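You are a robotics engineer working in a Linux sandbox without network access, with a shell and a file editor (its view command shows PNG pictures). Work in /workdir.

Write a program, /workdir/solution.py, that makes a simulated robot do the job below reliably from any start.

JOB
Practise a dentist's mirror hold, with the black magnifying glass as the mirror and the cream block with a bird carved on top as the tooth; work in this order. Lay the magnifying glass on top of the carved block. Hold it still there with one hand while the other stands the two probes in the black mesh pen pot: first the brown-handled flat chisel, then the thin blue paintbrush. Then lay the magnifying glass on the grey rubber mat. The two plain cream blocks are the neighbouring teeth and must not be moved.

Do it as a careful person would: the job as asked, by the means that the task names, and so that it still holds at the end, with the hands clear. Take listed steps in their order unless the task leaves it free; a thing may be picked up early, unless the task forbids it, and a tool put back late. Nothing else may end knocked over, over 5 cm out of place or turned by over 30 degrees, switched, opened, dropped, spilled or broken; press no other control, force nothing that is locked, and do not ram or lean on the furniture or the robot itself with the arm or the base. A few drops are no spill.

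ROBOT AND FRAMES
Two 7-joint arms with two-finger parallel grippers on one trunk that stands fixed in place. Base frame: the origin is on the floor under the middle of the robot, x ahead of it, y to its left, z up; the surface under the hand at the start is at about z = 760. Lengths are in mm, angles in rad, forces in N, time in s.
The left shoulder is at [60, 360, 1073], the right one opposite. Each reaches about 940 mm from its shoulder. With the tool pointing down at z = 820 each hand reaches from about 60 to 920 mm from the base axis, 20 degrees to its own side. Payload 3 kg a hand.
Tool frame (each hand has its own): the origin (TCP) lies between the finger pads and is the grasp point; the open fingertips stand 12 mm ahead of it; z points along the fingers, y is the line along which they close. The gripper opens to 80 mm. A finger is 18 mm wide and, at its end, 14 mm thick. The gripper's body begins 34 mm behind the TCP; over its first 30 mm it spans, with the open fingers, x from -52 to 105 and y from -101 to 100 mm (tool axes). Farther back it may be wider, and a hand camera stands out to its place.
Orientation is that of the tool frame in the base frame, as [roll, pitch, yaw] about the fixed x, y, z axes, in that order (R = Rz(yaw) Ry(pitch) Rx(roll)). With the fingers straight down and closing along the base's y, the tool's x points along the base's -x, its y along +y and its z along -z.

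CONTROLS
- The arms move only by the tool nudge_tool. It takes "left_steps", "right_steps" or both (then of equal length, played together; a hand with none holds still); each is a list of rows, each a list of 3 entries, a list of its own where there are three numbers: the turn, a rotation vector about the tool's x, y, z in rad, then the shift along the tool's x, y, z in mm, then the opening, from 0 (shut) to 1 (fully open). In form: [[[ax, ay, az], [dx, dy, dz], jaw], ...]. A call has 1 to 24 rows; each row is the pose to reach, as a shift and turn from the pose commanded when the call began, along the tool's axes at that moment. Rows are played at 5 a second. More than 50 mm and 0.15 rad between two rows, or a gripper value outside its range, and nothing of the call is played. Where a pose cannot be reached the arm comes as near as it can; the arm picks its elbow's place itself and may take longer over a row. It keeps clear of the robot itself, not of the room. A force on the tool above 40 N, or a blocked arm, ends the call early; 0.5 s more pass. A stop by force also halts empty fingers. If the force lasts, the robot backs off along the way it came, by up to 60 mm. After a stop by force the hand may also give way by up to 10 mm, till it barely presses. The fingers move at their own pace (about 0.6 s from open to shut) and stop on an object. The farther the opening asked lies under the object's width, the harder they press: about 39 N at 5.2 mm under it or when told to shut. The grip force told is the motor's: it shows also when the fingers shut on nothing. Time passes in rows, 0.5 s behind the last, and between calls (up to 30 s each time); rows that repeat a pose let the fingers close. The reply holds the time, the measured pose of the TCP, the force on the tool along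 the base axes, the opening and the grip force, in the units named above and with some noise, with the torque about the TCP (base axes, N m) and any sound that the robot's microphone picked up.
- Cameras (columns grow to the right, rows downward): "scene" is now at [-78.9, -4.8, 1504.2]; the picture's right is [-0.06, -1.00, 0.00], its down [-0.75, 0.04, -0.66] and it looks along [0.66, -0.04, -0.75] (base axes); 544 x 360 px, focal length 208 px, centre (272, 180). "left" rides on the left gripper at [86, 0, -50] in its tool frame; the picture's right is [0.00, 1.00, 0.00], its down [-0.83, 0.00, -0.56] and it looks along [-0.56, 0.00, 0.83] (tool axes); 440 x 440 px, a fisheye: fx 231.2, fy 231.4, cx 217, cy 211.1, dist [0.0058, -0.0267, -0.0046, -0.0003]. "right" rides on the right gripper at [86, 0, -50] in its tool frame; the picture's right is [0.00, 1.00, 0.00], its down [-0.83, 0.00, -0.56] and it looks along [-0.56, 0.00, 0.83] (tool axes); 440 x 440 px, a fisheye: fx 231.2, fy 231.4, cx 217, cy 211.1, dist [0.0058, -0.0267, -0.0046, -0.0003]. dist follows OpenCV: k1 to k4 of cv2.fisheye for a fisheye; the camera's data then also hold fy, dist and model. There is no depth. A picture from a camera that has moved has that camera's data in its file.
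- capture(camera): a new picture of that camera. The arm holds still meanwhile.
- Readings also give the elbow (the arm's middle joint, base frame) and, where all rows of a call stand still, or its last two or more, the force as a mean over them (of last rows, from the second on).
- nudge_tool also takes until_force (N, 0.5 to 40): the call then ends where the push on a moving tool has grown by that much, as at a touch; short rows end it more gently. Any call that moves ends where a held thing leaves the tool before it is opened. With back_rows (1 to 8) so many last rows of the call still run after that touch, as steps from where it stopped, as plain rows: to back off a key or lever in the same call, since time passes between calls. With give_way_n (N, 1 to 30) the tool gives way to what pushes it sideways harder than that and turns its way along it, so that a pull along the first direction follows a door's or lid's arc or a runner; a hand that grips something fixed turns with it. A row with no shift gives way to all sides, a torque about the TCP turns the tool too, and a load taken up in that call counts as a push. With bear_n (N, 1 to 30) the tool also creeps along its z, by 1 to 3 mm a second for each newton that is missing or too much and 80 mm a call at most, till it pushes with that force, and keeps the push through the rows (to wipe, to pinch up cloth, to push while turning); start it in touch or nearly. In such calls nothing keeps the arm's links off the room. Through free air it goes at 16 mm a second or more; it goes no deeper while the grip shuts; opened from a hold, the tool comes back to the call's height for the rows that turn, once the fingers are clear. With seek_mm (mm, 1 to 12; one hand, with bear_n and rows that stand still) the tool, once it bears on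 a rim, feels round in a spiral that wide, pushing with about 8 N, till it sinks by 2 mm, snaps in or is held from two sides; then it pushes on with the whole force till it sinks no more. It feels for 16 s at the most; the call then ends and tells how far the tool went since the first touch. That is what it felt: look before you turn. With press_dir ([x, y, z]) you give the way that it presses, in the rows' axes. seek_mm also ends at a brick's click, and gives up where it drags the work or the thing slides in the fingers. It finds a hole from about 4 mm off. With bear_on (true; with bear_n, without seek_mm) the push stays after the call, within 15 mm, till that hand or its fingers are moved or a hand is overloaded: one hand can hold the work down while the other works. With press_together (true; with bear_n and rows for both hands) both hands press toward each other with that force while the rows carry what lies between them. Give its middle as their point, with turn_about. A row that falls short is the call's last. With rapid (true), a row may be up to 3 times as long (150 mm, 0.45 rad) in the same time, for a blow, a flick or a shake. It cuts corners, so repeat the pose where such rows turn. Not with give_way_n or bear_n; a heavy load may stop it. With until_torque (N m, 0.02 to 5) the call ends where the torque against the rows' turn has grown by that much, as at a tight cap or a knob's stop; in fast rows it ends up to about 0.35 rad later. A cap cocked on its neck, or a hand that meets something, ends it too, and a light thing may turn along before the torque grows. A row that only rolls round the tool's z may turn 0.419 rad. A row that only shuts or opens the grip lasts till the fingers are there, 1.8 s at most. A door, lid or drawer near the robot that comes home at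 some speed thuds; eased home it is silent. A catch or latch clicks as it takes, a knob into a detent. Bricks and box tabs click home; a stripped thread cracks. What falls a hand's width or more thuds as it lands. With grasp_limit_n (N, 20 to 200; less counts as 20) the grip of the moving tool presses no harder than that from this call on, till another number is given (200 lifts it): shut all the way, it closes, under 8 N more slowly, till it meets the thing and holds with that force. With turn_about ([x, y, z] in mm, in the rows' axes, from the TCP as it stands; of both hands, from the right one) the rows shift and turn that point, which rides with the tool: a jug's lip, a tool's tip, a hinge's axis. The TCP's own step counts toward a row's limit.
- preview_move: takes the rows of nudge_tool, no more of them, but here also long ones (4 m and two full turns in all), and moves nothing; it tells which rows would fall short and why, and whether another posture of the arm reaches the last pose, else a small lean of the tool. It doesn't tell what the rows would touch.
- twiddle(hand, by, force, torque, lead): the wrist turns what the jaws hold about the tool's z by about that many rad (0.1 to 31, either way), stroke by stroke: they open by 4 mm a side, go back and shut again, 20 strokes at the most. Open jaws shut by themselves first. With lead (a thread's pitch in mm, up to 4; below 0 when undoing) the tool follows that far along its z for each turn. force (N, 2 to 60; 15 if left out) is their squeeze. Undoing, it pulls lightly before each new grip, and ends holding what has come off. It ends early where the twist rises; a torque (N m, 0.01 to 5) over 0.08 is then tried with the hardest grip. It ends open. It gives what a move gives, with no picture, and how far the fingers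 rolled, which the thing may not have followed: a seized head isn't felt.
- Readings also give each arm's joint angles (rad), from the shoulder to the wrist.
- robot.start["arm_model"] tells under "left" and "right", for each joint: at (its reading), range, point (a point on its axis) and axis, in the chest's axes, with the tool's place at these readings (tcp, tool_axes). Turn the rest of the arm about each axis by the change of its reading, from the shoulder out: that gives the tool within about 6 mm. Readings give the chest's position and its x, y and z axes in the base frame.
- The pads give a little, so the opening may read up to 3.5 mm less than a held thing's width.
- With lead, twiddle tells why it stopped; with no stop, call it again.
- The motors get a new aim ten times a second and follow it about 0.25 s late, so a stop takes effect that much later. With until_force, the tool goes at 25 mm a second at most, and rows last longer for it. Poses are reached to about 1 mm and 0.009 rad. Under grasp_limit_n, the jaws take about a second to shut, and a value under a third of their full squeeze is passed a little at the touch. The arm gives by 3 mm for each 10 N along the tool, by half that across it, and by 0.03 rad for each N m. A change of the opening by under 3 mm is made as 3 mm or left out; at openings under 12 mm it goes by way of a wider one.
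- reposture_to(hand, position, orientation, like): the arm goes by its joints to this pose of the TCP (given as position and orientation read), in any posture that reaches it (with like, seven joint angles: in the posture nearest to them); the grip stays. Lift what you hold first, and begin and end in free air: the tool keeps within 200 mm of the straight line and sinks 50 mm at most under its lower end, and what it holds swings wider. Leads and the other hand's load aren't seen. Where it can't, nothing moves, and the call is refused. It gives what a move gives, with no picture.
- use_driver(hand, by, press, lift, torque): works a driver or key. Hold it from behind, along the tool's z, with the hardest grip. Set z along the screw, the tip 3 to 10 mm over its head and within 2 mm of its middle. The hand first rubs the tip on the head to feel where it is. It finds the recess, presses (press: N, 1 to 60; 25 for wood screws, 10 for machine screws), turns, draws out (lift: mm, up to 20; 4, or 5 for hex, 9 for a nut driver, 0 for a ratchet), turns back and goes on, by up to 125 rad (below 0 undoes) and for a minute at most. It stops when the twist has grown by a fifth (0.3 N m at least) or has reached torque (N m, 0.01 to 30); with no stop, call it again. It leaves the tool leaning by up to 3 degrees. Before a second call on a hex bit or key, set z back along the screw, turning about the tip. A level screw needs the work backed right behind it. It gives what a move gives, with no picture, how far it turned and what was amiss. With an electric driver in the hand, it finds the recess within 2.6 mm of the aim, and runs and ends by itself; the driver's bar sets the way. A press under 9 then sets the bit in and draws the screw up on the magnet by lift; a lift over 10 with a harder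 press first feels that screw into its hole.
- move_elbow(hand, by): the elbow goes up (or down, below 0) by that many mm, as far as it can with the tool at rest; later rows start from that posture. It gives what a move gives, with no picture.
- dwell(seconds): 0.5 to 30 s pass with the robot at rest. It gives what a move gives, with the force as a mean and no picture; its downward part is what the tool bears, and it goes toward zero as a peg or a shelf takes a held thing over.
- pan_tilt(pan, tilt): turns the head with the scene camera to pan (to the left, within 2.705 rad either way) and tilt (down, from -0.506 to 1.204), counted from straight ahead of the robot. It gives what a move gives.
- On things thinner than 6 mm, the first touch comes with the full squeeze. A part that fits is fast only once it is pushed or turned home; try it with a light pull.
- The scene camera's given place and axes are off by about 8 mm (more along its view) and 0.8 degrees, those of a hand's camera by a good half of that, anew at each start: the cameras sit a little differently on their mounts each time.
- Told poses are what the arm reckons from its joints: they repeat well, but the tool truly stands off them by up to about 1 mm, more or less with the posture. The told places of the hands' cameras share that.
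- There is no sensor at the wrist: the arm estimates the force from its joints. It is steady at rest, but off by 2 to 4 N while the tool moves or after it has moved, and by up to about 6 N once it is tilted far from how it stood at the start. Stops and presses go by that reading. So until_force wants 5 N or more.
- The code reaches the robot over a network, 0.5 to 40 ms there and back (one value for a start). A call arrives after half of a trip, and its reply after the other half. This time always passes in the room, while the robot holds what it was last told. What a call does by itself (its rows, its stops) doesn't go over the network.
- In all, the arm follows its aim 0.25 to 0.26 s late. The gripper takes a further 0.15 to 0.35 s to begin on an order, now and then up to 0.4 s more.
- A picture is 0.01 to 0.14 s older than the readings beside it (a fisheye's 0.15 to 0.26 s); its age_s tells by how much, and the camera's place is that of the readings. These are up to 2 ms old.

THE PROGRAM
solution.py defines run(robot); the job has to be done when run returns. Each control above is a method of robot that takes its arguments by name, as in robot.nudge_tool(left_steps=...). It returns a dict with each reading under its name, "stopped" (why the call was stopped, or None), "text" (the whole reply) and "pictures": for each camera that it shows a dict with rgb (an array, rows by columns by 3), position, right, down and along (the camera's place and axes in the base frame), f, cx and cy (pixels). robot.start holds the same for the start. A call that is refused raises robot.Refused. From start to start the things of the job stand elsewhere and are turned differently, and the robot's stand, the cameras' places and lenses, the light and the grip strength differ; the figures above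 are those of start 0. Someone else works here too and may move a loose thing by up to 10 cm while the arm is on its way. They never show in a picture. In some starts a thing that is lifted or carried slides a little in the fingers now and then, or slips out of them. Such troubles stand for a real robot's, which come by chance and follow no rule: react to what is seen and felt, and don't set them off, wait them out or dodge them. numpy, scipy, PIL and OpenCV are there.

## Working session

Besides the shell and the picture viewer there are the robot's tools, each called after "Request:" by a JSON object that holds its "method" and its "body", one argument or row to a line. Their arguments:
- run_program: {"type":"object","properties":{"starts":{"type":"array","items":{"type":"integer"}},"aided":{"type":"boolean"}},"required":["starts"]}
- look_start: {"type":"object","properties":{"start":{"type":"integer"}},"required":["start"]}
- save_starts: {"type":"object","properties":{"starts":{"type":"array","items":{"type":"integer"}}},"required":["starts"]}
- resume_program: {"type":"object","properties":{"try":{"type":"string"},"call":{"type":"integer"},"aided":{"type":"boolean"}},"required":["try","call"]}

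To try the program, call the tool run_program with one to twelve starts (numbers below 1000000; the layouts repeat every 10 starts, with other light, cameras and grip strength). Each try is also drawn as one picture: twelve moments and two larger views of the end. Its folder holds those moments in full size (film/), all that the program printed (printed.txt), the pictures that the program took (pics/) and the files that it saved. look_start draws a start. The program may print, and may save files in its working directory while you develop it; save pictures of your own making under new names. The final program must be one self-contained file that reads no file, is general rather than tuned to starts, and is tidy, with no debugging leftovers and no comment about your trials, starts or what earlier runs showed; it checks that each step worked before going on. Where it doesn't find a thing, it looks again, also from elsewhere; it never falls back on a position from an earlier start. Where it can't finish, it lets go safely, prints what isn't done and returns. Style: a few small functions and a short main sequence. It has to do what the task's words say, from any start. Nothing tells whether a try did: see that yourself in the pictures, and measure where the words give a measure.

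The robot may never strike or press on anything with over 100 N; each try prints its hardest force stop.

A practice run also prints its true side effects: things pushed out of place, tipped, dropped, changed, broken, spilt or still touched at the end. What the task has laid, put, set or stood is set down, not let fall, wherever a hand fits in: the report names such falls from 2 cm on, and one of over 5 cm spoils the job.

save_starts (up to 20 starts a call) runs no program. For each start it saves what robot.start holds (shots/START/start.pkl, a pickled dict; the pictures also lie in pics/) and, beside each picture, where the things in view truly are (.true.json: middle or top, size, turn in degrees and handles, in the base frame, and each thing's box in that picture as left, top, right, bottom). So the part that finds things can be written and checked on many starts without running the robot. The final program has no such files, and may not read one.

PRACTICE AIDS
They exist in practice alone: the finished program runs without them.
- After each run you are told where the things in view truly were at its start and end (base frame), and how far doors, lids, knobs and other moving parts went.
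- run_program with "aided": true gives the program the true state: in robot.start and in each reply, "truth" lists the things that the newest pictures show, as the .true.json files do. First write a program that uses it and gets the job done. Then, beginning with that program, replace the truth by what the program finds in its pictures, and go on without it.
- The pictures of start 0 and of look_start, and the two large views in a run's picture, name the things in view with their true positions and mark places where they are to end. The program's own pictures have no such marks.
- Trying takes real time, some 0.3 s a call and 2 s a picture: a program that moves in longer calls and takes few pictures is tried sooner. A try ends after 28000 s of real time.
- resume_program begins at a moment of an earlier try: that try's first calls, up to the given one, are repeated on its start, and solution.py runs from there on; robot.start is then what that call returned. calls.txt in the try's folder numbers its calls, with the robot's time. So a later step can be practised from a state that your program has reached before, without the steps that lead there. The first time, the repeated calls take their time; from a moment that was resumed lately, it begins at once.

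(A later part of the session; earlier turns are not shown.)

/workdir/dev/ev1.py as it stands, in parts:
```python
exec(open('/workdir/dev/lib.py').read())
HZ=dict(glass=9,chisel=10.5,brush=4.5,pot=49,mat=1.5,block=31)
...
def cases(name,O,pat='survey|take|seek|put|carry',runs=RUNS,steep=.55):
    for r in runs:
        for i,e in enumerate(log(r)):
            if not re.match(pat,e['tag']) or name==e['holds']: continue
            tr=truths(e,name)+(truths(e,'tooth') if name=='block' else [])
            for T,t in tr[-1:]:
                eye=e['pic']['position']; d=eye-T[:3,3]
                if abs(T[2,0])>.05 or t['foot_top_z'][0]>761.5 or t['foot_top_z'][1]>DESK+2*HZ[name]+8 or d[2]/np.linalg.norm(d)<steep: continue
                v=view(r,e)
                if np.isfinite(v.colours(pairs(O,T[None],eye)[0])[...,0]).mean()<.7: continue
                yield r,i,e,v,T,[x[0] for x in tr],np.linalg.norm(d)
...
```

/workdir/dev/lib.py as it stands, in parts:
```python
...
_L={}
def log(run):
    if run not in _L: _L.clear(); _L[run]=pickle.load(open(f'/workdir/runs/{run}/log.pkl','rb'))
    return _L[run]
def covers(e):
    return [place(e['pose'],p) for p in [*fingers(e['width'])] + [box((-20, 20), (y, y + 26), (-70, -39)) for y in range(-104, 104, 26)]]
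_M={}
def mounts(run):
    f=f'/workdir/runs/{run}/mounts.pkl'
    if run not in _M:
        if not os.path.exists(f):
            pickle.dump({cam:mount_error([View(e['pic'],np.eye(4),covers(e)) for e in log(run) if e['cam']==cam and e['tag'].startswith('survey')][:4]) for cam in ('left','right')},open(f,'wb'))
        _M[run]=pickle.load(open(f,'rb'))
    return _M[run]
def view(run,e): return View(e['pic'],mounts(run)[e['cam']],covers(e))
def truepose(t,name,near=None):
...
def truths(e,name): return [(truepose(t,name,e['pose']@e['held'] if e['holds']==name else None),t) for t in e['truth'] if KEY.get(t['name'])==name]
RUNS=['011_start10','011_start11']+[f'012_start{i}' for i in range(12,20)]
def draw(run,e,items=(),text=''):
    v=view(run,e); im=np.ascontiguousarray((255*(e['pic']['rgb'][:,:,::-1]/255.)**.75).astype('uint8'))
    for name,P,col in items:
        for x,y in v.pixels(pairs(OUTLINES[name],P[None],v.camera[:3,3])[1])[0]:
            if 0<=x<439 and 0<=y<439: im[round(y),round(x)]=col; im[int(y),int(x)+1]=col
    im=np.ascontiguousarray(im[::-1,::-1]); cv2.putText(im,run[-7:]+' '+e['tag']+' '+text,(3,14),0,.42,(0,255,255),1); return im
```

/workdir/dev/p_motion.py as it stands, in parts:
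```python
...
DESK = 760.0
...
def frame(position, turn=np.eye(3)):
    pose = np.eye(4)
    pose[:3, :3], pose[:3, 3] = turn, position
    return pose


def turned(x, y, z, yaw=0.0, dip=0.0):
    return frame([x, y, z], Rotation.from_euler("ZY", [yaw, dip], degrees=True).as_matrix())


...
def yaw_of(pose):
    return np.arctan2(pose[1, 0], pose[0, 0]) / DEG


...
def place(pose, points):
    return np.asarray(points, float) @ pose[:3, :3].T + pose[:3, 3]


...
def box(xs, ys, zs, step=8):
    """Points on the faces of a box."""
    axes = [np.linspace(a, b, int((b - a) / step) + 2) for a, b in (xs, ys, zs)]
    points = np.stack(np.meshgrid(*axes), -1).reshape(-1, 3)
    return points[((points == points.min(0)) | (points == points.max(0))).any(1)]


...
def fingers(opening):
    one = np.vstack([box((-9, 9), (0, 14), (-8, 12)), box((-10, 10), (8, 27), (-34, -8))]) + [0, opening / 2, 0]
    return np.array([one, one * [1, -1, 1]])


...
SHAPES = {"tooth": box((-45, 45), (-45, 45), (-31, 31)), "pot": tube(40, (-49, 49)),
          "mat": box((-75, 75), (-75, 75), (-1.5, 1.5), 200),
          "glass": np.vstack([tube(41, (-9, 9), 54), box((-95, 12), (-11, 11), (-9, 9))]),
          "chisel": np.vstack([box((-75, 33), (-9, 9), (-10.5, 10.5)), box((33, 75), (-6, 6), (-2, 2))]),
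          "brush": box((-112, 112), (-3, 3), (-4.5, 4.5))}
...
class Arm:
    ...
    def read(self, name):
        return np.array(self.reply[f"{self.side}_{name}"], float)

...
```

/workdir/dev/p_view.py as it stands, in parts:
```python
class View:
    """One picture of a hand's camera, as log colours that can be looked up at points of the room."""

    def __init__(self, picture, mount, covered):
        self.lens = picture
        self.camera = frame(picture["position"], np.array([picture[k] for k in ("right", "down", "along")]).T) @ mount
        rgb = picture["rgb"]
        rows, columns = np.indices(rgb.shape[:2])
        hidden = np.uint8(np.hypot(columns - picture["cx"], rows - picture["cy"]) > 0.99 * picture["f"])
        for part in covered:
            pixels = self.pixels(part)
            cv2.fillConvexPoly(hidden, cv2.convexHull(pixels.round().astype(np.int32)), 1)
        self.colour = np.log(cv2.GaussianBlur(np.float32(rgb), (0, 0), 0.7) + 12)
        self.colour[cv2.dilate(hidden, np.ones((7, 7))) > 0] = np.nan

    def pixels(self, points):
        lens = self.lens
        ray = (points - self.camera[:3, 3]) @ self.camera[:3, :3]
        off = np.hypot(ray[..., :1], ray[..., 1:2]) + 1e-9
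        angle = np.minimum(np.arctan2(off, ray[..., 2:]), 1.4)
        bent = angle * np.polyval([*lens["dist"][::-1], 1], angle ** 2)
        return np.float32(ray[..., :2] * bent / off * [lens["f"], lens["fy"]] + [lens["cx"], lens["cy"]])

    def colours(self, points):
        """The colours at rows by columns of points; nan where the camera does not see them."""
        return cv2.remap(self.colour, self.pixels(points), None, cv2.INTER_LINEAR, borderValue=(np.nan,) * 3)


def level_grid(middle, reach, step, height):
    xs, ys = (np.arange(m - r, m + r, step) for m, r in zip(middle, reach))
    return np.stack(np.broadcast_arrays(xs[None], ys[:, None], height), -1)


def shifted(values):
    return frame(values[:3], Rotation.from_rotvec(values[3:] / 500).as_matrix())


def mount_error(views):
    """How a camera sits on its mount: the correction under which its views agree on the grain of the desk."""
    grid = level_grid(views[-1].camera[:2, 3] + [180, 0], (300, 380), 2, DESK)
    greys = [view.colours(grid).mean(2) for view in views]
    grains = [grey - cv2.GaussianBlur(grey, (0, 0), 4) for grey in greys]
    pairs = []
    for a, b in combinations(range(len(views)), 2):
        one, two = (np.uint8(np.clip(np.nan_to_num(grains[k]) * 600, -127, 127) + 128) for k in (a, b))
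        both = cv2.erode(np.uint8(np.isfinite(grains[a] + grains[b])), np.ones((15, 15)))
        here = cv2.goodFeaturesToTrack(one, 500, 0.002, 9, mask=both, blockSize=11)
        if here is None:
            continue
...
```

View /workdir/v/a.png

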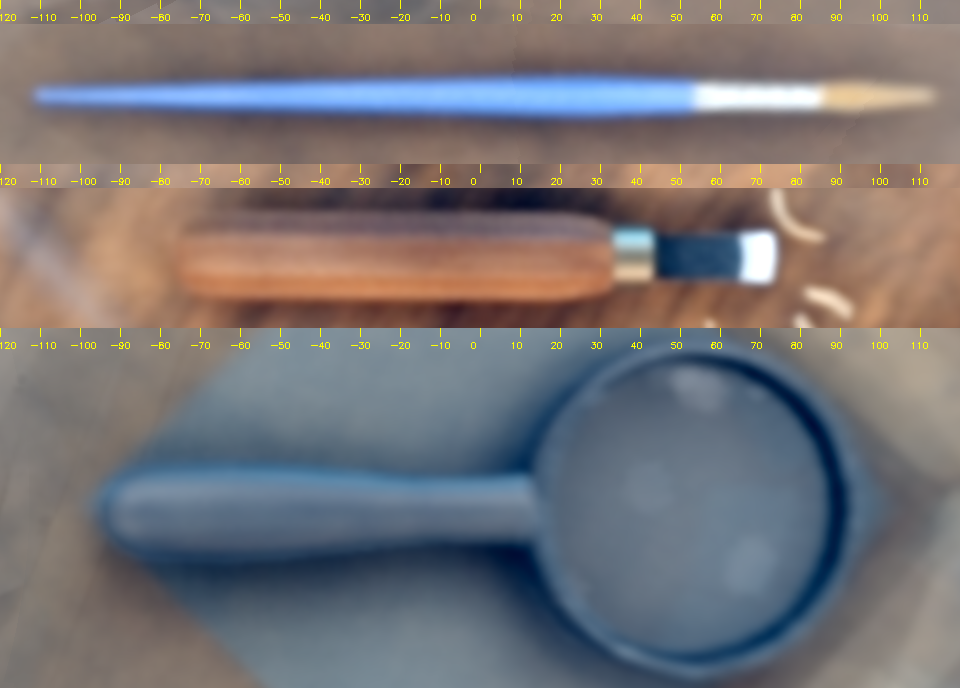

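```bash
cd /workdir && cp dev/p_find.py dev/old_find.py && python - <<'E'
s=open('dev/p_view.py').read()
s=s.replace('''    """One picture of a hand's camera, as log colours that can be looked up at points of the room."""

    def __init__(self, picture, mount, covered):''','''    """One picture of a hand's camera, as (bright, blue, purple) log colours to be looked up at points of the room."""

    def __init__(self, picture, covered, mount=np.eye(4), cast=0):''')
s=s.replace('''        self.colour = np.log(cv2.GaussianBlur(np.float32(rgb), (0, 0), 0.7) + 12)
''','''        logs = np.log(cv2.GaussianBlur(np.float32(rgb), (0, 0), 0.7) + 12)
        self.colour = np.float32(logs @ np.array([[1 / 3] * 3, [-1, 0, 1], [0.5, -1, 0.5]]).T - cast)
''')
s=s.replace("greys = [view.colours(grid).mean(2) for view in views]","greys = [view.colours(grid)[..., 0] for view in views]")
open('dev/p_view.py','w').write(s)
s=open('dev/p_motion.py').read()
s=s.replace("box((-20, 20), (y, y + 26), (-70, -39))","box((-22, 22), (y, y + 26), (-70, -35))")
open('dev/p_motion.py','w').write(s)
E
cat > dev/p_find.py <<'E'


# A paint is a colour against that of the desk, and how much a step in each of its three parts counts.
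PAINTS = {"black": (-0.6, 0.45, 0, 3, 6, 5), "brown": (0.1, -0.1, 0.15, 2, 3, 25), "blue": (0.3, 1, 0.05, 1, 4, 5),
          "steel": (0.9, 0.3, 0, 3, 2, 5), "blade": (-0.5, 0.5, 0, 2, 5, 5), "hair": (0.4, -0.25, -0.04, 4, 3, 10),
          "grey": (0.05, 0.55, -0.03, 3, 6, 10), "cream": (1, 0, 0, 3, 2, 5), "mesh": (-0.6, 0.5, 0, 3, 6, 5)}
BIAS = 0.2


def edge(point, tangent, paint, radius=0.0, depth=99.0):
    """A near and a wide pair of probes across the edge that lies `radius` beside the point."""
    return [[*point, *tangent, radius, depth, gap, *PAINTS[paint]] for gap in (1.5, 4)]


def rod(xs, radii, paint, count):
    """Both flanks of a round part that lies along x."""
    return [row for x in np.linspace(xs[0], xs[-1], count) for side in (1, -1) for r in [np.interp(x, xs, radii)]
            for row in edge((x, 0, 0), (side, 0, 0), paint, r, r)]


def end(x, side, paint):
    """Where a part ends toward +x (side 1) or -x (side -1)."""
    return 2 * edge((x, 0, 0), (0, -side, 0), paint)


def hoop(x, z, radius, paint, count, wall=0.0):
    """The outer edge of a level disc, or both edges of a ring with so thick a wall."""
    return [row for a in np.arange(count) * 2 * np.pi / count for side in ((1, -1) if wall else (1,))
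            for row in edge((x + radius * np.cos(a), radius * np.sin(a), z), (side * np.sin(a), -side * np.cos(a), 0),
                            paint, wall / 2, wall / 2 or 99)]


def square(half, z, paint):
    return [row for c, s in ((1, 0), (0, 1), (-1, 0), (0, -1)) for k in (-0.85, -0.3, 0.3, 0.85)
            for row in edge((half * (c - k * s), half * (s + k * c), z), (s, -c, 0), paint)]


def outlines():
  return {name: np.array(rows, float) for name, rows in {
    "glass": rod((-85, -65, -45, -15, 8), (10, 11.3, 10.3, 7.5, 8.3), "black", 9) + end(-95, -1, "black") + hoop(53.5, 0, 38.5, "black", 10, 6),
    "chisel": rod((-68, -50, 20, 28), (10, 11, 11, 9.5), "brown", 7) + end(-75, -1, "brown") + end(33, 1, "brown")
              + rod((48, 62), (6, 6), "blade", 2) + end(66, 1, "blade") + rod((70, 70), (6, 6), "steel", 1) + end(75, 1, "steel"),
    "brush": rod((-107, -50, 20, 50), (1.9, 3.6, 4.8, 4.2), "blue", 9) + end(-112, -1, "blue") + end(54, 1, "blue")
             + rod((60, 80), (3.5, 2.8), "steel", 2) + rod((92, 102), (3.2, 2.6), "hair", 2) + end(86, -1, "hair"),
    "pot": hoop(0, -46, 36, "mesh", 16) + hoop(0, 46, 39, "mesh", 12, 4),
    "mat": square(75, 1, "grey"),
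    "block": square(45, 30, "cream") + square(45, -27, "cream")}.items()}
OUTLINES = outlines()


def probes(outline, poses, eye):
    """Where the outline's inner and outer probes lie for each pose, as seen from the eye."""
    turn = poses[:, :3, :3].transpose(0, 2, 1)
    points = outline[:, 0:3] @ turn + poses[:, None, :3, 3]
    across = np.cross(outline[:, 3:6] @ turn, points - eye)
    across /= np.linalg.norm(across, axis=2, keepdims=True)
    radius, depth, gap = outline[:, 6:7], outline[:, 7:8], outline[:, 8:9] * np.linalg.norm(points - eye, axis=2, keepdims=True) / 230
    return points + across * (radius - np.minimum(gap, depth)), points + across * (radius + gap)


def unlike(colours, paints):
    return np.sqrt((((colours - paints[..., :3]) * paints[..., 3:]) ** 2).sum(-1))


def match(views, outline, poses):
    """How well the pictures show the outline at each pose: about 0 for not at all, 1 at best."""
    total, seen = 0, 0.25 * len(outline)
    for view in views:
        inner, outer = (unlike(view.colours(side), outline[:, 9:]) for side in probes(outline, poses, view.camera[:3, 3]))
        contrast = np.tanh(outer - inner - BIAS)
        total, seen = total + np.nansum(contrast, 1), seen + np.isfinite(contrast).sum(1)
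    return total / seen


def scan(view, outline, starts, reach, count=3, step=3):
    """The likeliest poses among the starts, each shifted over a level window."""
    middle, size, layers = starts[0, :2, 3], 2 * reach // step, {}

    def layer(point, paint):
        key = round(point[2] / 5) * 5, *paint
        if key not in layers:
            values = unlike(view.colours(level_grid(middle, (reach + 132,) * 2, step, key[0])), np.float32(paint))
            layers[key] = np.int16(127 * np.nan_to_num(values, nan=unlike(0, np.array(paint))))
        x, y = (round((point[k] - middle[k] + 132) / step) for k in (0, 1))
        return layers[key][y:y + size, x:x + size]

    scores = np.zeros((len(starts), size, size), np.int16)
    for score, inner, outer in zip(scores, *(side.tolist() for side in probes(outline, starts, starts[0, :3, 3] + [1, 0, 400]))):
        for a, b, paint in zip(inner, outer, outline[:, 9:].tolist()):
            score += cv2.subtract(layer(b, paint), layer(a, paint), dtype=cv2.CV_8S)
    best, found = scores.max(0), []
    for _ in range(count):
        y, x = np.unravel_index(best.argmax(), best.shape)
        found.append(turned(x * step - reach, y * step - reach, 0) @ starts[scores[:, y, x].argmax()])
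        cv2.circle(best, (int(x), int(y)), 6, -9999, -1)
    return found


def refine(views, outline, pose, spread=(4, 4, 0, 0, 0, 20), stay=0.002):
    """The best match near a pose, and its pose; `spread` is along and about the thing's own axes."""
    random = np.random.default_rng(0)
    steps = np.vstack([np.zeros(6), random.normal(size=(120, 6))])
    for _ in range(6):
        poses = pose @ shifted(steps * spread)
        scores = match(views, outline, poses) - stay * (steps ** 2) @ np.sign(spread)
        best = steps[np.argsort(-scores)[:10]]
        steps = np.vstack([best, best[:3].mean(0) + random.normal(size=(50, 10)) @ (best - best.mean(0)) / 2.5])
    return scores.max(), poses[scores.argmax()]
E
python - <<'E'
s=open('/workdir/dev/p_view.py').read()
s=s.replace('''def shifted(values):
    return frame(values[:3], Rotation.from_rotvec(values[3:] / 500).as_matrix())
''','''def shifted(values):
    """Poses for small shifts and turns, the turns in mm at an arm of 500."""
    poses = np.tile(np.eye(4), (*values.shape[:-1], 1, 1))
    poses[..., :3, :3], poses[..., :3, 3] = Rotation.from_rotvec(values[..., 3:] / 500).as_matrix(), values[..., :3]
    return poses
''')
open('/workdir/dev/p_view.py','w').write(s)
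s=open('/workdir/dev/lib.py').read()
s=s.replace('''    return [place(e['pose'],p) for p in [*fingers(e['width'])] + [box((-20, 20), (y, y + 26), (-70, -39)) for y in range(-104, 104, 26)]]''','''    return [place(e['pose'],p) for p in [*fingers(e['width'])] + [box((-22, 22), (y, y + 26), (-70, -35)) for y in range(-104, 104, 26)]]
def heldcover(e):
    if not e['holds']: return []
    t=truths(e,e['holds']); P=t[0][0] if t else e['pose']@e['held']; S=SHAPES[e['holds']]
    return [place(P,p) for p in np.array_split(S[np.argsort(S[:,0])],3)]''')
s=s.replace('''{cam:mount_error([View(e['pic'],np.eye(4),covers(e)) for e in log(run) if e['cam']==cam and e['tag'].startswith('survey')][:4]) for cam in ('left','right')}''','''{cam:calib([View(e['pic'],covers(e)) for e in log(run) if e['cam']==cam and e['tag'].startswith('survey')][:4]) for cam in ('left','right')}''')
s=s.replace('''def view(run,e): return View(e['pic'],mounts(run)[e['cam']],covers(e))''','''def calib(V): return mount_error(V),np.nanmedian([v.colours(level_grid((520,V[-1].camera[1,3]),(220,250),8,DESK)) for v in V],(0,1,2))
def view(run,e,hide=False): return View(e['pic'],covers(e)+(heldcover(e) if hide else []),*mounts(run)[e['cam']])''')
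s=s.replace("pairs(OUTLINES[name],P[None],v.camera[:3,3])[1])[0]","probes(OUTLINES[name][::2],P[None],v.camera[:3,3])[1])[0]")
s=s.replace("if run not in _L: _L.clear(); _L[run]","if run not in _L: _L[run]")
open('/workdir/dev/lib.py','w').write(s)
s=open('/workdir/dev/ev1.py').read()
s=s.replace("v=view(r,e)","v=view(r,e,True)").replace("pairs(O","probes(O")
open('/workdir/dev/ev1.py','w').write(s)
E
rm runs/*/mounts.pkl; export OMP_NUM_THREADS=1; python -c "
exec(open('/workdir/dev/lib.py').read())
for r in RUNS: print(r,[m[1].round(2) for m in mounts(r).values()])"
(time python dev/ev1.py chisel glass mat) 2>&1 | grep -v '^$' & python dev/ev1.py brush pot block; wait
```

```text
011_start10 [array([ 4.34, -0.24,  0.03], dtype=float32), array([ 4.52, -0.03,  0.  ], dtype=float32)]
011_start11 [array([ 4.26, -0.12,  0.02], dtype=float32), array([ 4.43, -0.09,  0.01], dtype=float32)]
012_start12 [array([ 4.39, -0.18,  0.02], dtype=float32), array([ 4.43, -0.05, -0.01], dtype=float32)]
012_start13 [array([ 4.26, -0.11,  0.03], dtype=float32), array([ 4.57, -0.26,  0.05], dtype=float32)]
012_start14 [array([ 4.3 , -0.15,  0.  ], dtype=float32), array([ 4.38, -0.16, -0.  ], dtype=float32)]
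012_start15 [array([ 4.14, -0.11,  0.03], dtype=float32), array([ 4.32, -0.03, -0.01], dtype=float32)]
012_start16 [array([ 4.28, -0.19,  0.02], dtype=float32), array([ 4.42, -0.07,  0.01], dtype=float32)]
012_start17 [array([ 4.4 , -0.28,  0.02], dtype=float32), array([ 4.45, -0.06, -0.01], dtype=float32)]
012_start18 [array([ 4.32, -0.13,  0.02], dtype=float32), array([ 4.29, -0.04,  0.  ], dtype=float32)]
012_start19 [array([ 4.41, -0.22,  0.01], dtype=float32), array([ 4.37, -0.03,  0.  ], dtype=float32)]
brush 136 true p0/5/25/50 [0.56 0.61 0.66 0.69] false p50/90/max [0.46 0.53 0.68] wrong 0 notfound 0 margin p5/25 [0.09 0.2 ] err [1.3 3.9] [0.5 1.6]
pot 88 true p0/5/25/50 [0.01 0.05 0.11 0.14] false p50/90/max [0.09 0.17 0.31] wrong 34 notfound 19 margin p5/25 [-0.08 -0.  ] err [2.5 8.1] [0. 0.]
chisel 121 true p0/5/25/50 [0.03 0.12 0.23 0.33] false p50/90/max [0.24 0.34 0.41] wrong 34 notfound 26 margin p5/25 [-0.18 -0.02] err [ 5.6 10.1] [3.9 9.6]
glass 75 true p0/5/25/50 [0.11 0.21 0.27 0.32] false p50/90/max [0.25 0.36 0.49] wrong 14 notfound 4 margin p5/25 [-0.03  0.03] err [ 5.7 10. ] [3.1 7. ]
mat 95 true p0/5/25/50 [0.15 0.52 0.71 0.74] false p50/90/max [0.29 0.35 0.43] wrong 1 notfound 1 margin p5/25 [0.29 0.4 ] err [1.6 3.3] [0.3 1. ]
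real	0m44.251s
user	0m42.417s
sys	0m1.146s
block 161 true p0/5/25/50 [-0.15  0.02  0.21  0.34] false p50/90/max [0.18 0.25 0.3 ] wrong 14 notfound 11 margin p5/25 [-0.15  0.03] err [3.6 7. ] [0.9 3.9]
```

```bash
cd /workdir && cat > dev/tune.py <<'E'
exec(open('/workdir/dev/lib.py').read())
import json
from scipy.optimize import minimize
HZ=dict(glass=9,chisel=10.5,brush=4.5,pot=49,mat=1.5,block=31)
TURNS=dict(glass=range(0,360,5),chisel=range(0,360,5),brush=range(0,360,3),pot=[0],mat=range(0,90,5),block=range(0,90,6))
def err(name,P,Ts):
    out=[(999,0)]
    for T in Ts:
        a=yaw_of(P)-yaw_of(T); per=dict(pot=1e-6,mat=90,block=90).get(name,360)
        out.append((np.linalg.norm((P-T)[:2,3]),abs((a+per/2)%per-per/2)))
    return min(out)
def gather(name):
    C=[]
    O=OUTLINES[name]
    for r in RUNS:
        for i,e in enumerate(log(r)):
            tr=truths(e,name)+(truths(e,'tooth') if name=='block' else []); eye=e['pic']['position']
            v=None
            for T,t in tr:
                d=eye-T[:3,3]; steep=d[2]/np.linalg.norm(d); dist=np.linalg.norm(d)
                if e['holds']==name: kind='hand' if not re.match('put.*pot:(60|10|-6)',e['tag']) else None
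                elif name in('chisel','brush') and abs(T[2,0])>.5: kind='pot' if e['tag'].startswith('seek') else None
                elif name=='glass' and T[2,3]>800: kind='tooth' if steep>.45 else None
                elif name=='glass' and t['foot_top_z'][0]>761.5: kind='mat' if steep>.45 else None
                elif name=='block' and t['name'][0]=='c' and any(x[0][2,3]>800 for x in truths(e,'glass')) and e['holds']!='glass': kind=None
                else: kind='desk' if steep>.55 and abs(T[2,0])<.05 else None
                if not kind or dist>560: continue
                v=v or view(r,e,e['holds']!=name)
                if np.isfinite(v.colours(probes(O,T[None],eye)[0])[...,0]).mean()<(.4 if kind=='hand' else .65): continue
                C.append(dict(r=r,i=i,kind=kind,T=T,Ts=[x[0] for x in tr],dist=dist,steep=steep,v=v))
    return C
def cols(v,O,P):
    a,b=probes(O,P,v.camera[:3,3]); return np.stack([v.colours(a),v.colours(b)],2)
def pairscore(X,Q,mode):
    # Q: per-row params (c3,w3,bias,u,a,ub,uc)
    i,o=(np.sqrt((((X[...,k,:]-Q[:,:3])*Q[:,3:6])**2).sum(-1)) for k in (0,1))
    z=o-i-(Q[:,6] if 'b' in mode else BIAS)
    if 'u' in mode: z=z+Q[:,7]*np.sqrt((((X[...,0,:]-X[...,1,:])*Q[:,3:6])**2).sum(-1))
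    if 'a' in mode: z=z-Q[:,8]*i
    return np.tanh(z)
def total(X,Q,mode):
    c=pairscore(X,Q,mode); return np.nansum(c,-1)/(np.isfinite(c).sum(-1)+.25*c.shape[-1])
def tune(name,mode,rounds=3,C=None,N=None,init=None):
    global match
    O=outlines()[name].copy(); keys=[k for k in PAINTS if (np.abs(O[:,9:15]-PAINTS[k][:6]).max(1)<1e-9).any()]
    idx=np.array([[k for k,q in enumerate(keys) if np.abs(row[9:15]-PAINTS[q][:6]).max()<1e-9][0] for row in O])
    unit=np.array([.3,.3,.05,2,3,10,.3,.3,.3]); x0=np.array([list(PAINTS[k][:6])+[BIAS,0,0] for k in keys])/unit; x=x0.copy() if init is None else init
    rng=np.random.default_rng(0); J=shifted(np.vstack([np.zeros(6),rng.normal(size=(7,6))*[1.2,1.2,.5,0,3,5]]))
    Pos=np.array([cols(c['v'],O,c['T']@J) for c in C]); w=np.array([1. if c['kind']=='desk' else .5 for c in C])
    def m(views,outline,poses): return total(cols(views[0],outline,poses),(x*unit)[idx].astype('f4'),mode)
    match=m; N=[] if N is None else N
    for rd in range(rounds+1):
        O[:,9:15]=(x*unit)[idx][:,:6]; bad=[];miss=[]
        for c in C:
            if c['kind']!='desk' or rd<rounds and rng.random()<.35: continue
            T=c['T']; S=np.array([turned(T[0,3]+31,T[1,3]-17,DESK+HZ[name],a) for a in TURNS[name]])
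            cand=[refine([c['v']],O,p) for p in scan(c['v'],O,S,150,4)]
            F=[(s,p) for s,p in cand if err(name,p,c['Ts'])[0]>15 or err(name,p,c['Ts'])[1]>15]
            G=[(s,*err(name,p,c['Ts'])) for s,p in cand if err(name,p,c['Ts'])[0]<=15 and err(name,p,c['Ts'])[1]<=15]
            N+=[cols(c['v'],O,p[None])[0] for s,p in F]
            bad.append((max([s for s,p in F]+[0]),*max(G+[(-1,np.nan,np.nan)])))
        b=np.array(bad)
        if rd==rounds: break
        Neg=np.array(N); Neg=Neg[np.argsort(-total(Neg,(x*unit)[idx],mode)+rng.normal(size=len(Neg))*.1)[:500]]
        best=total(Pos,(x*unit)[idx],mode).argsort(1)[:,-2:]; P2=np.take_along_axis(Pos,best[:,:,None,None,None],1)
        def loss(y):
            Q=(y.reshape(x.shape)*unit)[idx].astype('f4'); sp=total(P2,Q,mode).max(1); sn=total(Neg,Q,mode)
            return (w*np.logaddexp(0,(.42-sp)/.07)).sum()/w.sum()+np.logaddexp(0,(sn-.34)/.07).mean()*1.5+.003*((y-x0.ravel())**2).sum()
        x=minimize(loss,x.ravel(),method='L-BFGS-B',options=dict(maxiter=25,eps=2e-3)).x.reshape(x.shape)
    sp=total(Pos,(x*unit)[idx],mode).max(1); K=np.array([c['kind'] for c in C])
    print(name,mode or '-','n',len(b),'true',np.percentile(b[:,1],[5,25,50]).round(2),'false',np.percentile(b[:,0],[50,90,100]).round(2),'wrong',(b[:,0]>b[:,1]).sum(),'nf',(b[:,1]==-1).sum(),'err',np.nanpercentile(b[:,2],[50,95]).round(1),np.nanpercentile(b[:,3],[50,95]).round(1),{k:np.percentile(sp[K==k],[10,50]).round(2).tolist() for k in set(K.tolist())},flush=True)
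    for k,q in zip(keys,x*unit): print('    ',k,np.round(q,2).tolist(),flush=True)
    return N
if __name__=='__main__':
    for name in sys.argv[2:]:
        C=gather(name); N=[]
        for mode in sys.argv[1].split(','): N=tune(name,mode,3 if not N else 2,C,N)
E
export OMP_NUM_THREADS=1; (time python dev/tune.py ,b,bua chisel) > /tmp/t1 2>&1 & python dev/tune.py ,b,bua glass > /tmp/t2 2>&1; wait; cat /tmp/t1 /tmp/t2
```

```text
chisel - n 100 true [0.43 0.52 0.56] false [0.3  0.39 0.51] wrong 0 nf 0 err [2.  5.6] [0.9 5.7] {'hand': [0.04, 0.23], 'pot': [0.23, 0.37], 'desk': [0.34, 0.51]}
     brown [0.53, -0.07, 0.14, 6.88, 8.84, 45.31, 0.2, -0.0, -0.0]
     steel [1.29, -0.09, 0.01, 4.88, 7.94, 4.78, 0.2, -0.0, -0.0]
     blade [-0.63, 0.34, 0.0, 3.17, 10.08, 2.52, 0.2, -0.0, -0.0]
chisel b n 100 true [0.42 0.49 0.52] false [0.34 0.39 0.44] wrong 0 nf 0 err [2.4 4.7] [1.3 5.7] {'hand': [0.14, 0.32], 'pot': [0.18, 0.32], 'desk': [0.38, 0.49]}
     brown [0.57, -0.0, 0.17, 4.27, 6.6, 31.09, -0.11, -0.0, -0.0]
     steel [1.03, 0.24, 0.01, 2.85, 6.99, 5.99, 0.65, -0.0, -0.0]
     blade [-0.68, 0.38, 0.0, 2.17, 8.19, 2.58, 0.12, -0.0, -0.0]
chisel bua n 100 true [-1.    0.56  0.62] false [0.36 0.49 0.66] wrong 11 nf 10 err [ 7.3 13.5] [ 4.9 10.1] {'hand': [0.26, 0.4], 'pot': [0.32, 0.41], 'desk': [0.47, 0.56]}
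     brown [0.49, 0.43, 0.12, 3.66, 10.83, 31.26, 0.48, 1.31, 0.06]
     steel [0.93, 0.37, 0.0, 4.86, 5.47, 4.88, 0.36, 0.12, 0.55]
     blade [-0.71, 0.32, 0.01, 3.59, 10.57, 5.74, -0.15, 1.22, 0.43]

real	1m52.766s
user	1m50.462s
sys	0m1.184s
glass - n 76 true [0.34 0.43 0.52] false [0.29 0.39 0.42] wrong 2 nf 2 err [2.1 6.2] [0.6 2.6] {'tooth': [0.22, 0.35], 'mat': [-0.26, -0.2], 'hand': [-0.02, 0.12], 'desk': [0.33, 0.48]}
     black [-0.16, 0.94, -0.0, 8.11, 6.96, 2.3, 0.2, -0.0, -0.0]
glass b n 76 true [-1.    0.38  0.43] false [0.37 0.43 0.49] wrong 8 nf 5 err [2.4 8.4] [0.9 3.9] {'tooth': [0.32, 0.38], 'mat': [0.32, 0.36], 'hand': [0.19, 0.24], 'desk': [0.26, 0.41]}
     black [0.07, 1.02, 0.05, 3.09, 3.27, 29.61, -0.25, -0.0, -0.0]
glass bua n 76 true [0.55 0.62 0.68] false [0.2  0.38 0.55] wrong 1 nf 1 err [2.1 6.5] [0.9 3.4] {'tooth': [0.45, 0.59], 'mat': [0.39, 0.57], 'hand': [0.16, 0.31], 'desk': [0.49, 0.64]}
     black [-0.2, 0.47, -0.03, 5.63, 6.96, 21.43, -1.21, 1.61, 1.23]
```

```bash
cd /workdir && python - <<'E'
s=open('dev/tune.py').read()
a=s.index('def pairscore'); 
s=s[:a]+'''FIX={'1':(-1,1.3,1.),'2':(-.5,.6,.5),'3':(0,.6,.2),'4':(-.2,0,0)}
def pairscore(X,Q,mode):
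    # Q: per-row params (c3,w3,bias,u,a)
    i,o=(np.sqrt((((X[...,k,:]-Q[:,:3])*Q[:,3:6])**2).sum(-1)) for k in (0,1))
    b,u,a=FIX[mode] if mode in FIX else Q[:,6:9].T
    return np.tanh(o-i-b+u*np.sqrt((((X[...,0,:]-X[...,1,:])*Q[:,3:6])**2).sum(-1))-a*i)
def total(X,Q,mode):
    c=pairscore(X,Q,mode); return np.nansum(c,-1)/(np.isfinite(c).sum(-1)+.25*c.shape[-1])
def tune(name,mode,rounds=3,C=None,N=None,init=None):
    global match
    O=outlines()[name].copy(); keys=[k for k in PAINTS if (np.abs(O[:,9:15]-PAINTS[k][:6]).max(1)<1e-9).any()]
    idx=np.array([[k for k,q in enumerate(keys) if np.abs(row[9:15]-PAINTS[q][:6]).max()<1e-9][0] for row in O])
    unit=np.array([.3,.3,.05,2,3,10,.5,.5,.5]); x0=np.array([list(PAINTS[k][:6])+[-.5,.6,.5] for k in keys])/unit; x=x0.copy() if init is None else init
    rng=np.random.default_rng(0); w=np.array([1. if c['kind']=='desk' else .6 for c in C])
    def m(views,outline,poses): return total(cols(views[0],outline,poses),(x*unit)[idx].astype('f4'),mode)
    match=m; N=[] if N is None else N; Miss=[[] for c in C]
    for rd in range(rounds+1):
        O[:,9:15]=(x*unit)[idx][:,:6]; bad=[]; Pos=[]
        for c,ms in zip(C,Miss):
            Pos.append(cols(c['v'],O,refine([c['v']],O,c['T'],(1,1,1,0,8 if c['kind'] in('hand','pot') else 0,4),.01)[1][None])[0])
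            st=rng.normal(size=(200,6))*[5,5,0,0,0,30*(name!='pot')]; st=st[np.linalg.norm(st*[1,1,0,0,0,.13],axis=1)>5.5]; P=c['T']@shifted(st)
            ms+=list(cols(c['v'],O,P[np.argsort(-m([c['v']],O,P))[:2]]))
            if c['kind']!='desk' or rd<rounds and rng.random()<.35: continue
            T=c['T']; S=np.array([turned(T[0,3]+31,T[1,3]-17,DESK+HZ[name],a) for a in TURNS[name]])
            cand=[refine([c['v']],O,p) for p in scan(c['v'],O,S,150,4)]
            F=[(s,p) for s,p in cand if err(name,p,c['Ts'])[0]>15 or err(name,p,c['Ts'])[1]>15]
            G=[(s,*err(name,p,c['Ts'])) for s,p in cand if err(name,p,c['Ts'])[0]<=15 and err(name,p,c['Ts'])[1]<=15]
            N+=[cols(c['v'],O,p[None])[0] for s,p in F]
            bad.append((max([s for s,p in F]+[0]),*max(G+[(-1,np.nan,np.nan)])))
        b=np.array(bad); Pos=np.array(Pos); M=np.array(Miss)
        if rd==rounds: break
        Neg=np.array(N); Neg=Neg[np.argsort(-total(Neg,(x*unit)[idx],mode)+rng.normal(size=len(Neg))*.1)[:500]]
        def loss(y):
            Q=(y.reshape(x.shape)*unit)[idx].astype('f4'); sp=total(Pos,Q,mode); sn=total(Neg,Q,mode); sm=total(M,Q,mode).max(1)
            return (w*(np.logaddexp(0,(.42-sp)/.07)+.7*np.logaddexp(0,(sm-sp+.05)/.05))).sum()/w.sum()+np.logaddexp(0,(sn-.34)/.07).mean()*1.5+.003*((y-x0.ravel())**2).sum()
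        R=minimize(loss,x.ravel(),method='L-BFGS-B',options=dict(maxiter=25,eps=2e-3)); x=R.x.reshape(x.shape)
    sp=total(Pos,(x*unit)[idx],mode); K=np.array([c['kind'] for c in C])
    print(name,mode,'loss %.2f'%R.fun,'n',len(b),'true',np.percentile(b[:,1],[5,25,50]).round(2),'false',np.percentile(b[:,0],[50,90,100]).round(2),'wrong',(b[:,0]>b[:,1]).sum(),'nf',(b[:,1]==-1).sum(),'err',np.nanpercentile(b[:,2],[50,95]).round(1),np.nanpercentile(b[:,3],[50,95]).round(1),{k:np.percentile(sp[K==k],[10,50]).round(2).tolist() for k in set(K.tolist())-{'desk'}},flush=True)
    print('    ',*[(k,np.round(q[:6 if mode in FIX else 9],2).tolist()) for k,q in zip(keys,x*unit)],flush=True)
    return N
if __name__=='__main__':
    for name in sys.argv[2:]:
        C=gather(name); N=[]
        for mode in sys.argv[1].split(','): N=tune(name,mode,3 if not N else 2,C,N)
'''
open('dev/tune.py','w').write(s)
s=open('dev/p_find.py').read()
s=s.replace('"black": (-0.6, 0.45, 0, 3, 6, 5), "brown": (0.1, -0.1, 0.15, 2, 3, 25)','"black": (-0.2, 0.5, 0, 5, 7, 20), "brown": (0.3, -0.05, 0.12, 4, 7, 35)').replace('"mesh": (-0.6, 0.5, 0, 3, 6, 5)','"mesh": (-0.3, 0.5, 0, 5, 7, 15)')
open('dev/p_find.py','w').write(s)
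E
export OMP_NUM_THREADS=1; python dev/tune.py 2,1,3,f chisel mat > /tmp/t1 2>&1 & python dev/tune.py 2,1,3,f glass pot > /tmp/t2 2>&1; wait; cat /tmp/t1 /tmp/t2
```

```text
chisel 2 loss 1.38 n 100 true [0.38 0.51 0.6 ] false [0.22 0.39 0.53] wrong 3 nf 2 err [1.5 5.8] [0.9 4.2] {'hand': [0.26, 0.41], 'pot': [0.26, 0.37]}
     ('brown', [0.21, 0.05, 0.05, 6.73, 6.99, 55.15]) ('steel', [1.23, 0.24, 0.08, 2.97, 6.21, 31.77]) ('blade', [-0.43, 0.33, 0.05, 2.47, 7.33, 18.38])
chisel 1 loss 1.38 n 100 true [0.35 0.49 0.58] false [0.22 0.37 0.53] wrong 3 nf 3 err [1.7 6.5] [1.  3.8] {'hand': [0.29, 0.41], 'pot': [0.31, 0.38]}
     ('brown', [0.2, 0.17, 0.05, 4.83, 5.0, 43.92]) ('steel', [1.28, 0.29, -0.0, 4.77, 1.88, 3.63]) ('blade', [-0.65, 0.31, 0.02, 2.14, 5.12, 8.29])
chisel 3 loss 1.63 n 100 true [0.42 0.5  0.55] false [0.22 0.38 0.58] wrong 4 nf 1 err [1.6 5. ] [1.  4.3] {'hand': [0.19, 0.36], 'pot': [0.27, 0.35]}
     ('brown', [0.61, 0.16, 0.07, 5.57, 8.87, 55.59]) ('steel', [2.11, 0.28, 0.0, 4.13, 0.5, 2.87]) ('blade', [-0.88, 0.28, 0.0, 3.44, 10.6, 8.66])
chisel f loss 1.46 n 100 true [0.43 0.52 0.58] false [0.16 0.33 0.54] wrong 1 nf 1 err [1.8 4.6] [0.8 3.7] {'hand': [0.22, 0.43], 'pot': [0.33, 0.38]}
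     ('brown', [0.91, 0.24, 0.07, 4.58, 7.38, 43.19, 1.03, 0.89, 0.02]) ('steel', [0.77, 0.3, -0.01, 4.71, 7.1, 15.06, -0.28, 0.28, 1.06]) ('blade', [-0.82, 0.36, 0.01, 3.59, 7.95, 4.7, -0.68, 2.13, 0.62])
mat 2 loss 0.27 n 93 true [0.51 0.67 0.74] false [0.   0.   0.14] wrong 1 nf 1 err [1.6 2.6] [0.2 0.9] {}
     ('grey', [-0.31, 1.06, -0.03, 5.31, 7.07, 16.29])
mat 1 loss 0.25 n 93 true [0.56 0.68 0.75] false [0.   0.08 0.21] wrong 2 nf 1 err [1.6 2.7] [0.4 1. ] {}
     ('grey', [-0.21, 0.98, -0.01, 5.24, 5.37, 19.57])
mat 3 loss 0.32 n 93 true [0.55 0.67 0.74] false [0.   0.03 0.32] wrong 1 nf 1 err [1.5 2.6] [0.3 0.9] {}
     ('grey', [-0.1, 1.72, -0.03, 3.52, 6.11, 11.73])
mat f loss 0.26 n 93 true [0.53 0.68 0.75] false [0.   0.04 0.14] wrong 2 nf 1 err [1.5 2.6] [0.3 1. ] {}
     ('grey', [-0.21, 0.81, -0.02, 4.66, 5.88, 19.29, -0.47, 1.1, 1.02])
glass 2 loss 1.28 n 76 true [0.45 0.57 0.66] false [0.23 0.38 0.47] wrong 3 nf 3 err [2.5 6.2] [0.8 2.8] {'mat': [0.26, 0.43], 'hand': [0.27, 0.4], 'tooth': [0.43, 0.54]}
     ('black', [-0.18, 0.46, -0.01, 5.96, 9.64, 54.56])
glass 1 loss 1.21 n 76 true [0.46 0.58 0.65] false [0.15 0.33 0.51] wrong 1 nf 1 err [2.1 6.2] [0.8 3.3] {'mat': [0.23, 0.49], 'hand': [0.3, 0.42], 'tooth': [0.48, 0.59]}
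     ('black', [-0.19, 0.5, -0.01, 6.49, 8.21, 48.48])
glass 3 loss 1.82 n 76 true [0.34 0.51 0.59] false [0.22 0.39 0.49] wrong 2 nf 2 err [2.  4.5] [0.9 2.6] {'mat': [0.3, 0.36], 'hand': [0.15, 0.31], 'tooth': [0.45, 0.54]}
     ('black', [-0.06, 0.85, 0.03, 8.27, 7.38, 62.85])
glass f loss 1.29 n 76 true [0.41 0.54 0.61] false [0.11 0.29 0.49] wrong 1 nf 1 err [2.  6.5] [1.1 4.4] {'mat': [0.29, 0.56], 'hand': [0.34, 0.43], 'tooth': [0.44, 0.57]}
     ('black', [-0.21, 0.44, -0.02, 5.06, 7.51, 37.73, -1.73, 1.94, 2.0])
pot 2 loss 1.08 n 94 true [-1.    0.42  0.45] false [0.18 0.32 0.4 ] wrong 8 nf 7 err [1.4 3.4] [0. 0.] {}
     ('mesh', [-0.18, 0.51, -0.02, 2.68, 5.09, 14.75])
pot 1 loss 0.93 n 94 true [0.25 0.46 0.51] false [0.08 0.26 0.44] wrong 4 nf 4 err [1.7 3.3] [0. 0.] {}
     ('mesh', [-0.22, 0.59, 0.0, 4.09, 4.72, 16.57])
pot 3 loss 1.18 n 94 true [-1.    0.4   0.45] false [0.11 0.27 0.36] wrong 7 nf 7 err [1.6 3.3] [0. 0.] {}
     ('mesh', [-0.15, 0.57, -0.01, 7.84, 10.62, 39.59])
pot f loss 0.84 n 94 true [-0.13  0.47  0.54] false [0.03 0.24 0.44] wrong 5 nf 5 err [1.7 3.5] [0. 0.] {}
     ('mesh', [-0.21, 0.8, 0.01, 8.93, 7.8, 15.07, -1.26, 2.22, 0.79])
```

```bash
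cd /workdir && export OMP_NUM_THREADS=1; python dev/tune.py 1 brush > /tmp/t1 2>&1 & python dev/tune.py 1 block > /tmp/t2 2>&1; wait; cat /tmp/t1 /tmp/t2
```

```text
brush 1 loss 0.73 n 132 true [0.47 0.58 0.65] false [0.19 0.34 0.62] wrong 1 nf 0 err [1.4 3.9] [0.5 1.6] {'pot': [0.36, 0.51], 'hand': [0.35, 0.57]}
     ('blue', [-0.32, 1.35, -0.01, 2.39, 4.05, 23.01]) ('steel', [1.29, 0.29, -0.01, 4.39, 0.39, 4.84]) ('hair', [0.15, -0.45, -0.05, 3.59, 8.45, 11.1])
block 1 loss 1.50 n 187 true [0.29 0.44 0.51] false [0.19 0.33 0.43] wrong 4 nf 1 err [2.5 5. ] [0.7 2.9] {}
     ('cream', [1.03, 0.11, 0.13, 2.86, 3.19, 7.24])
```

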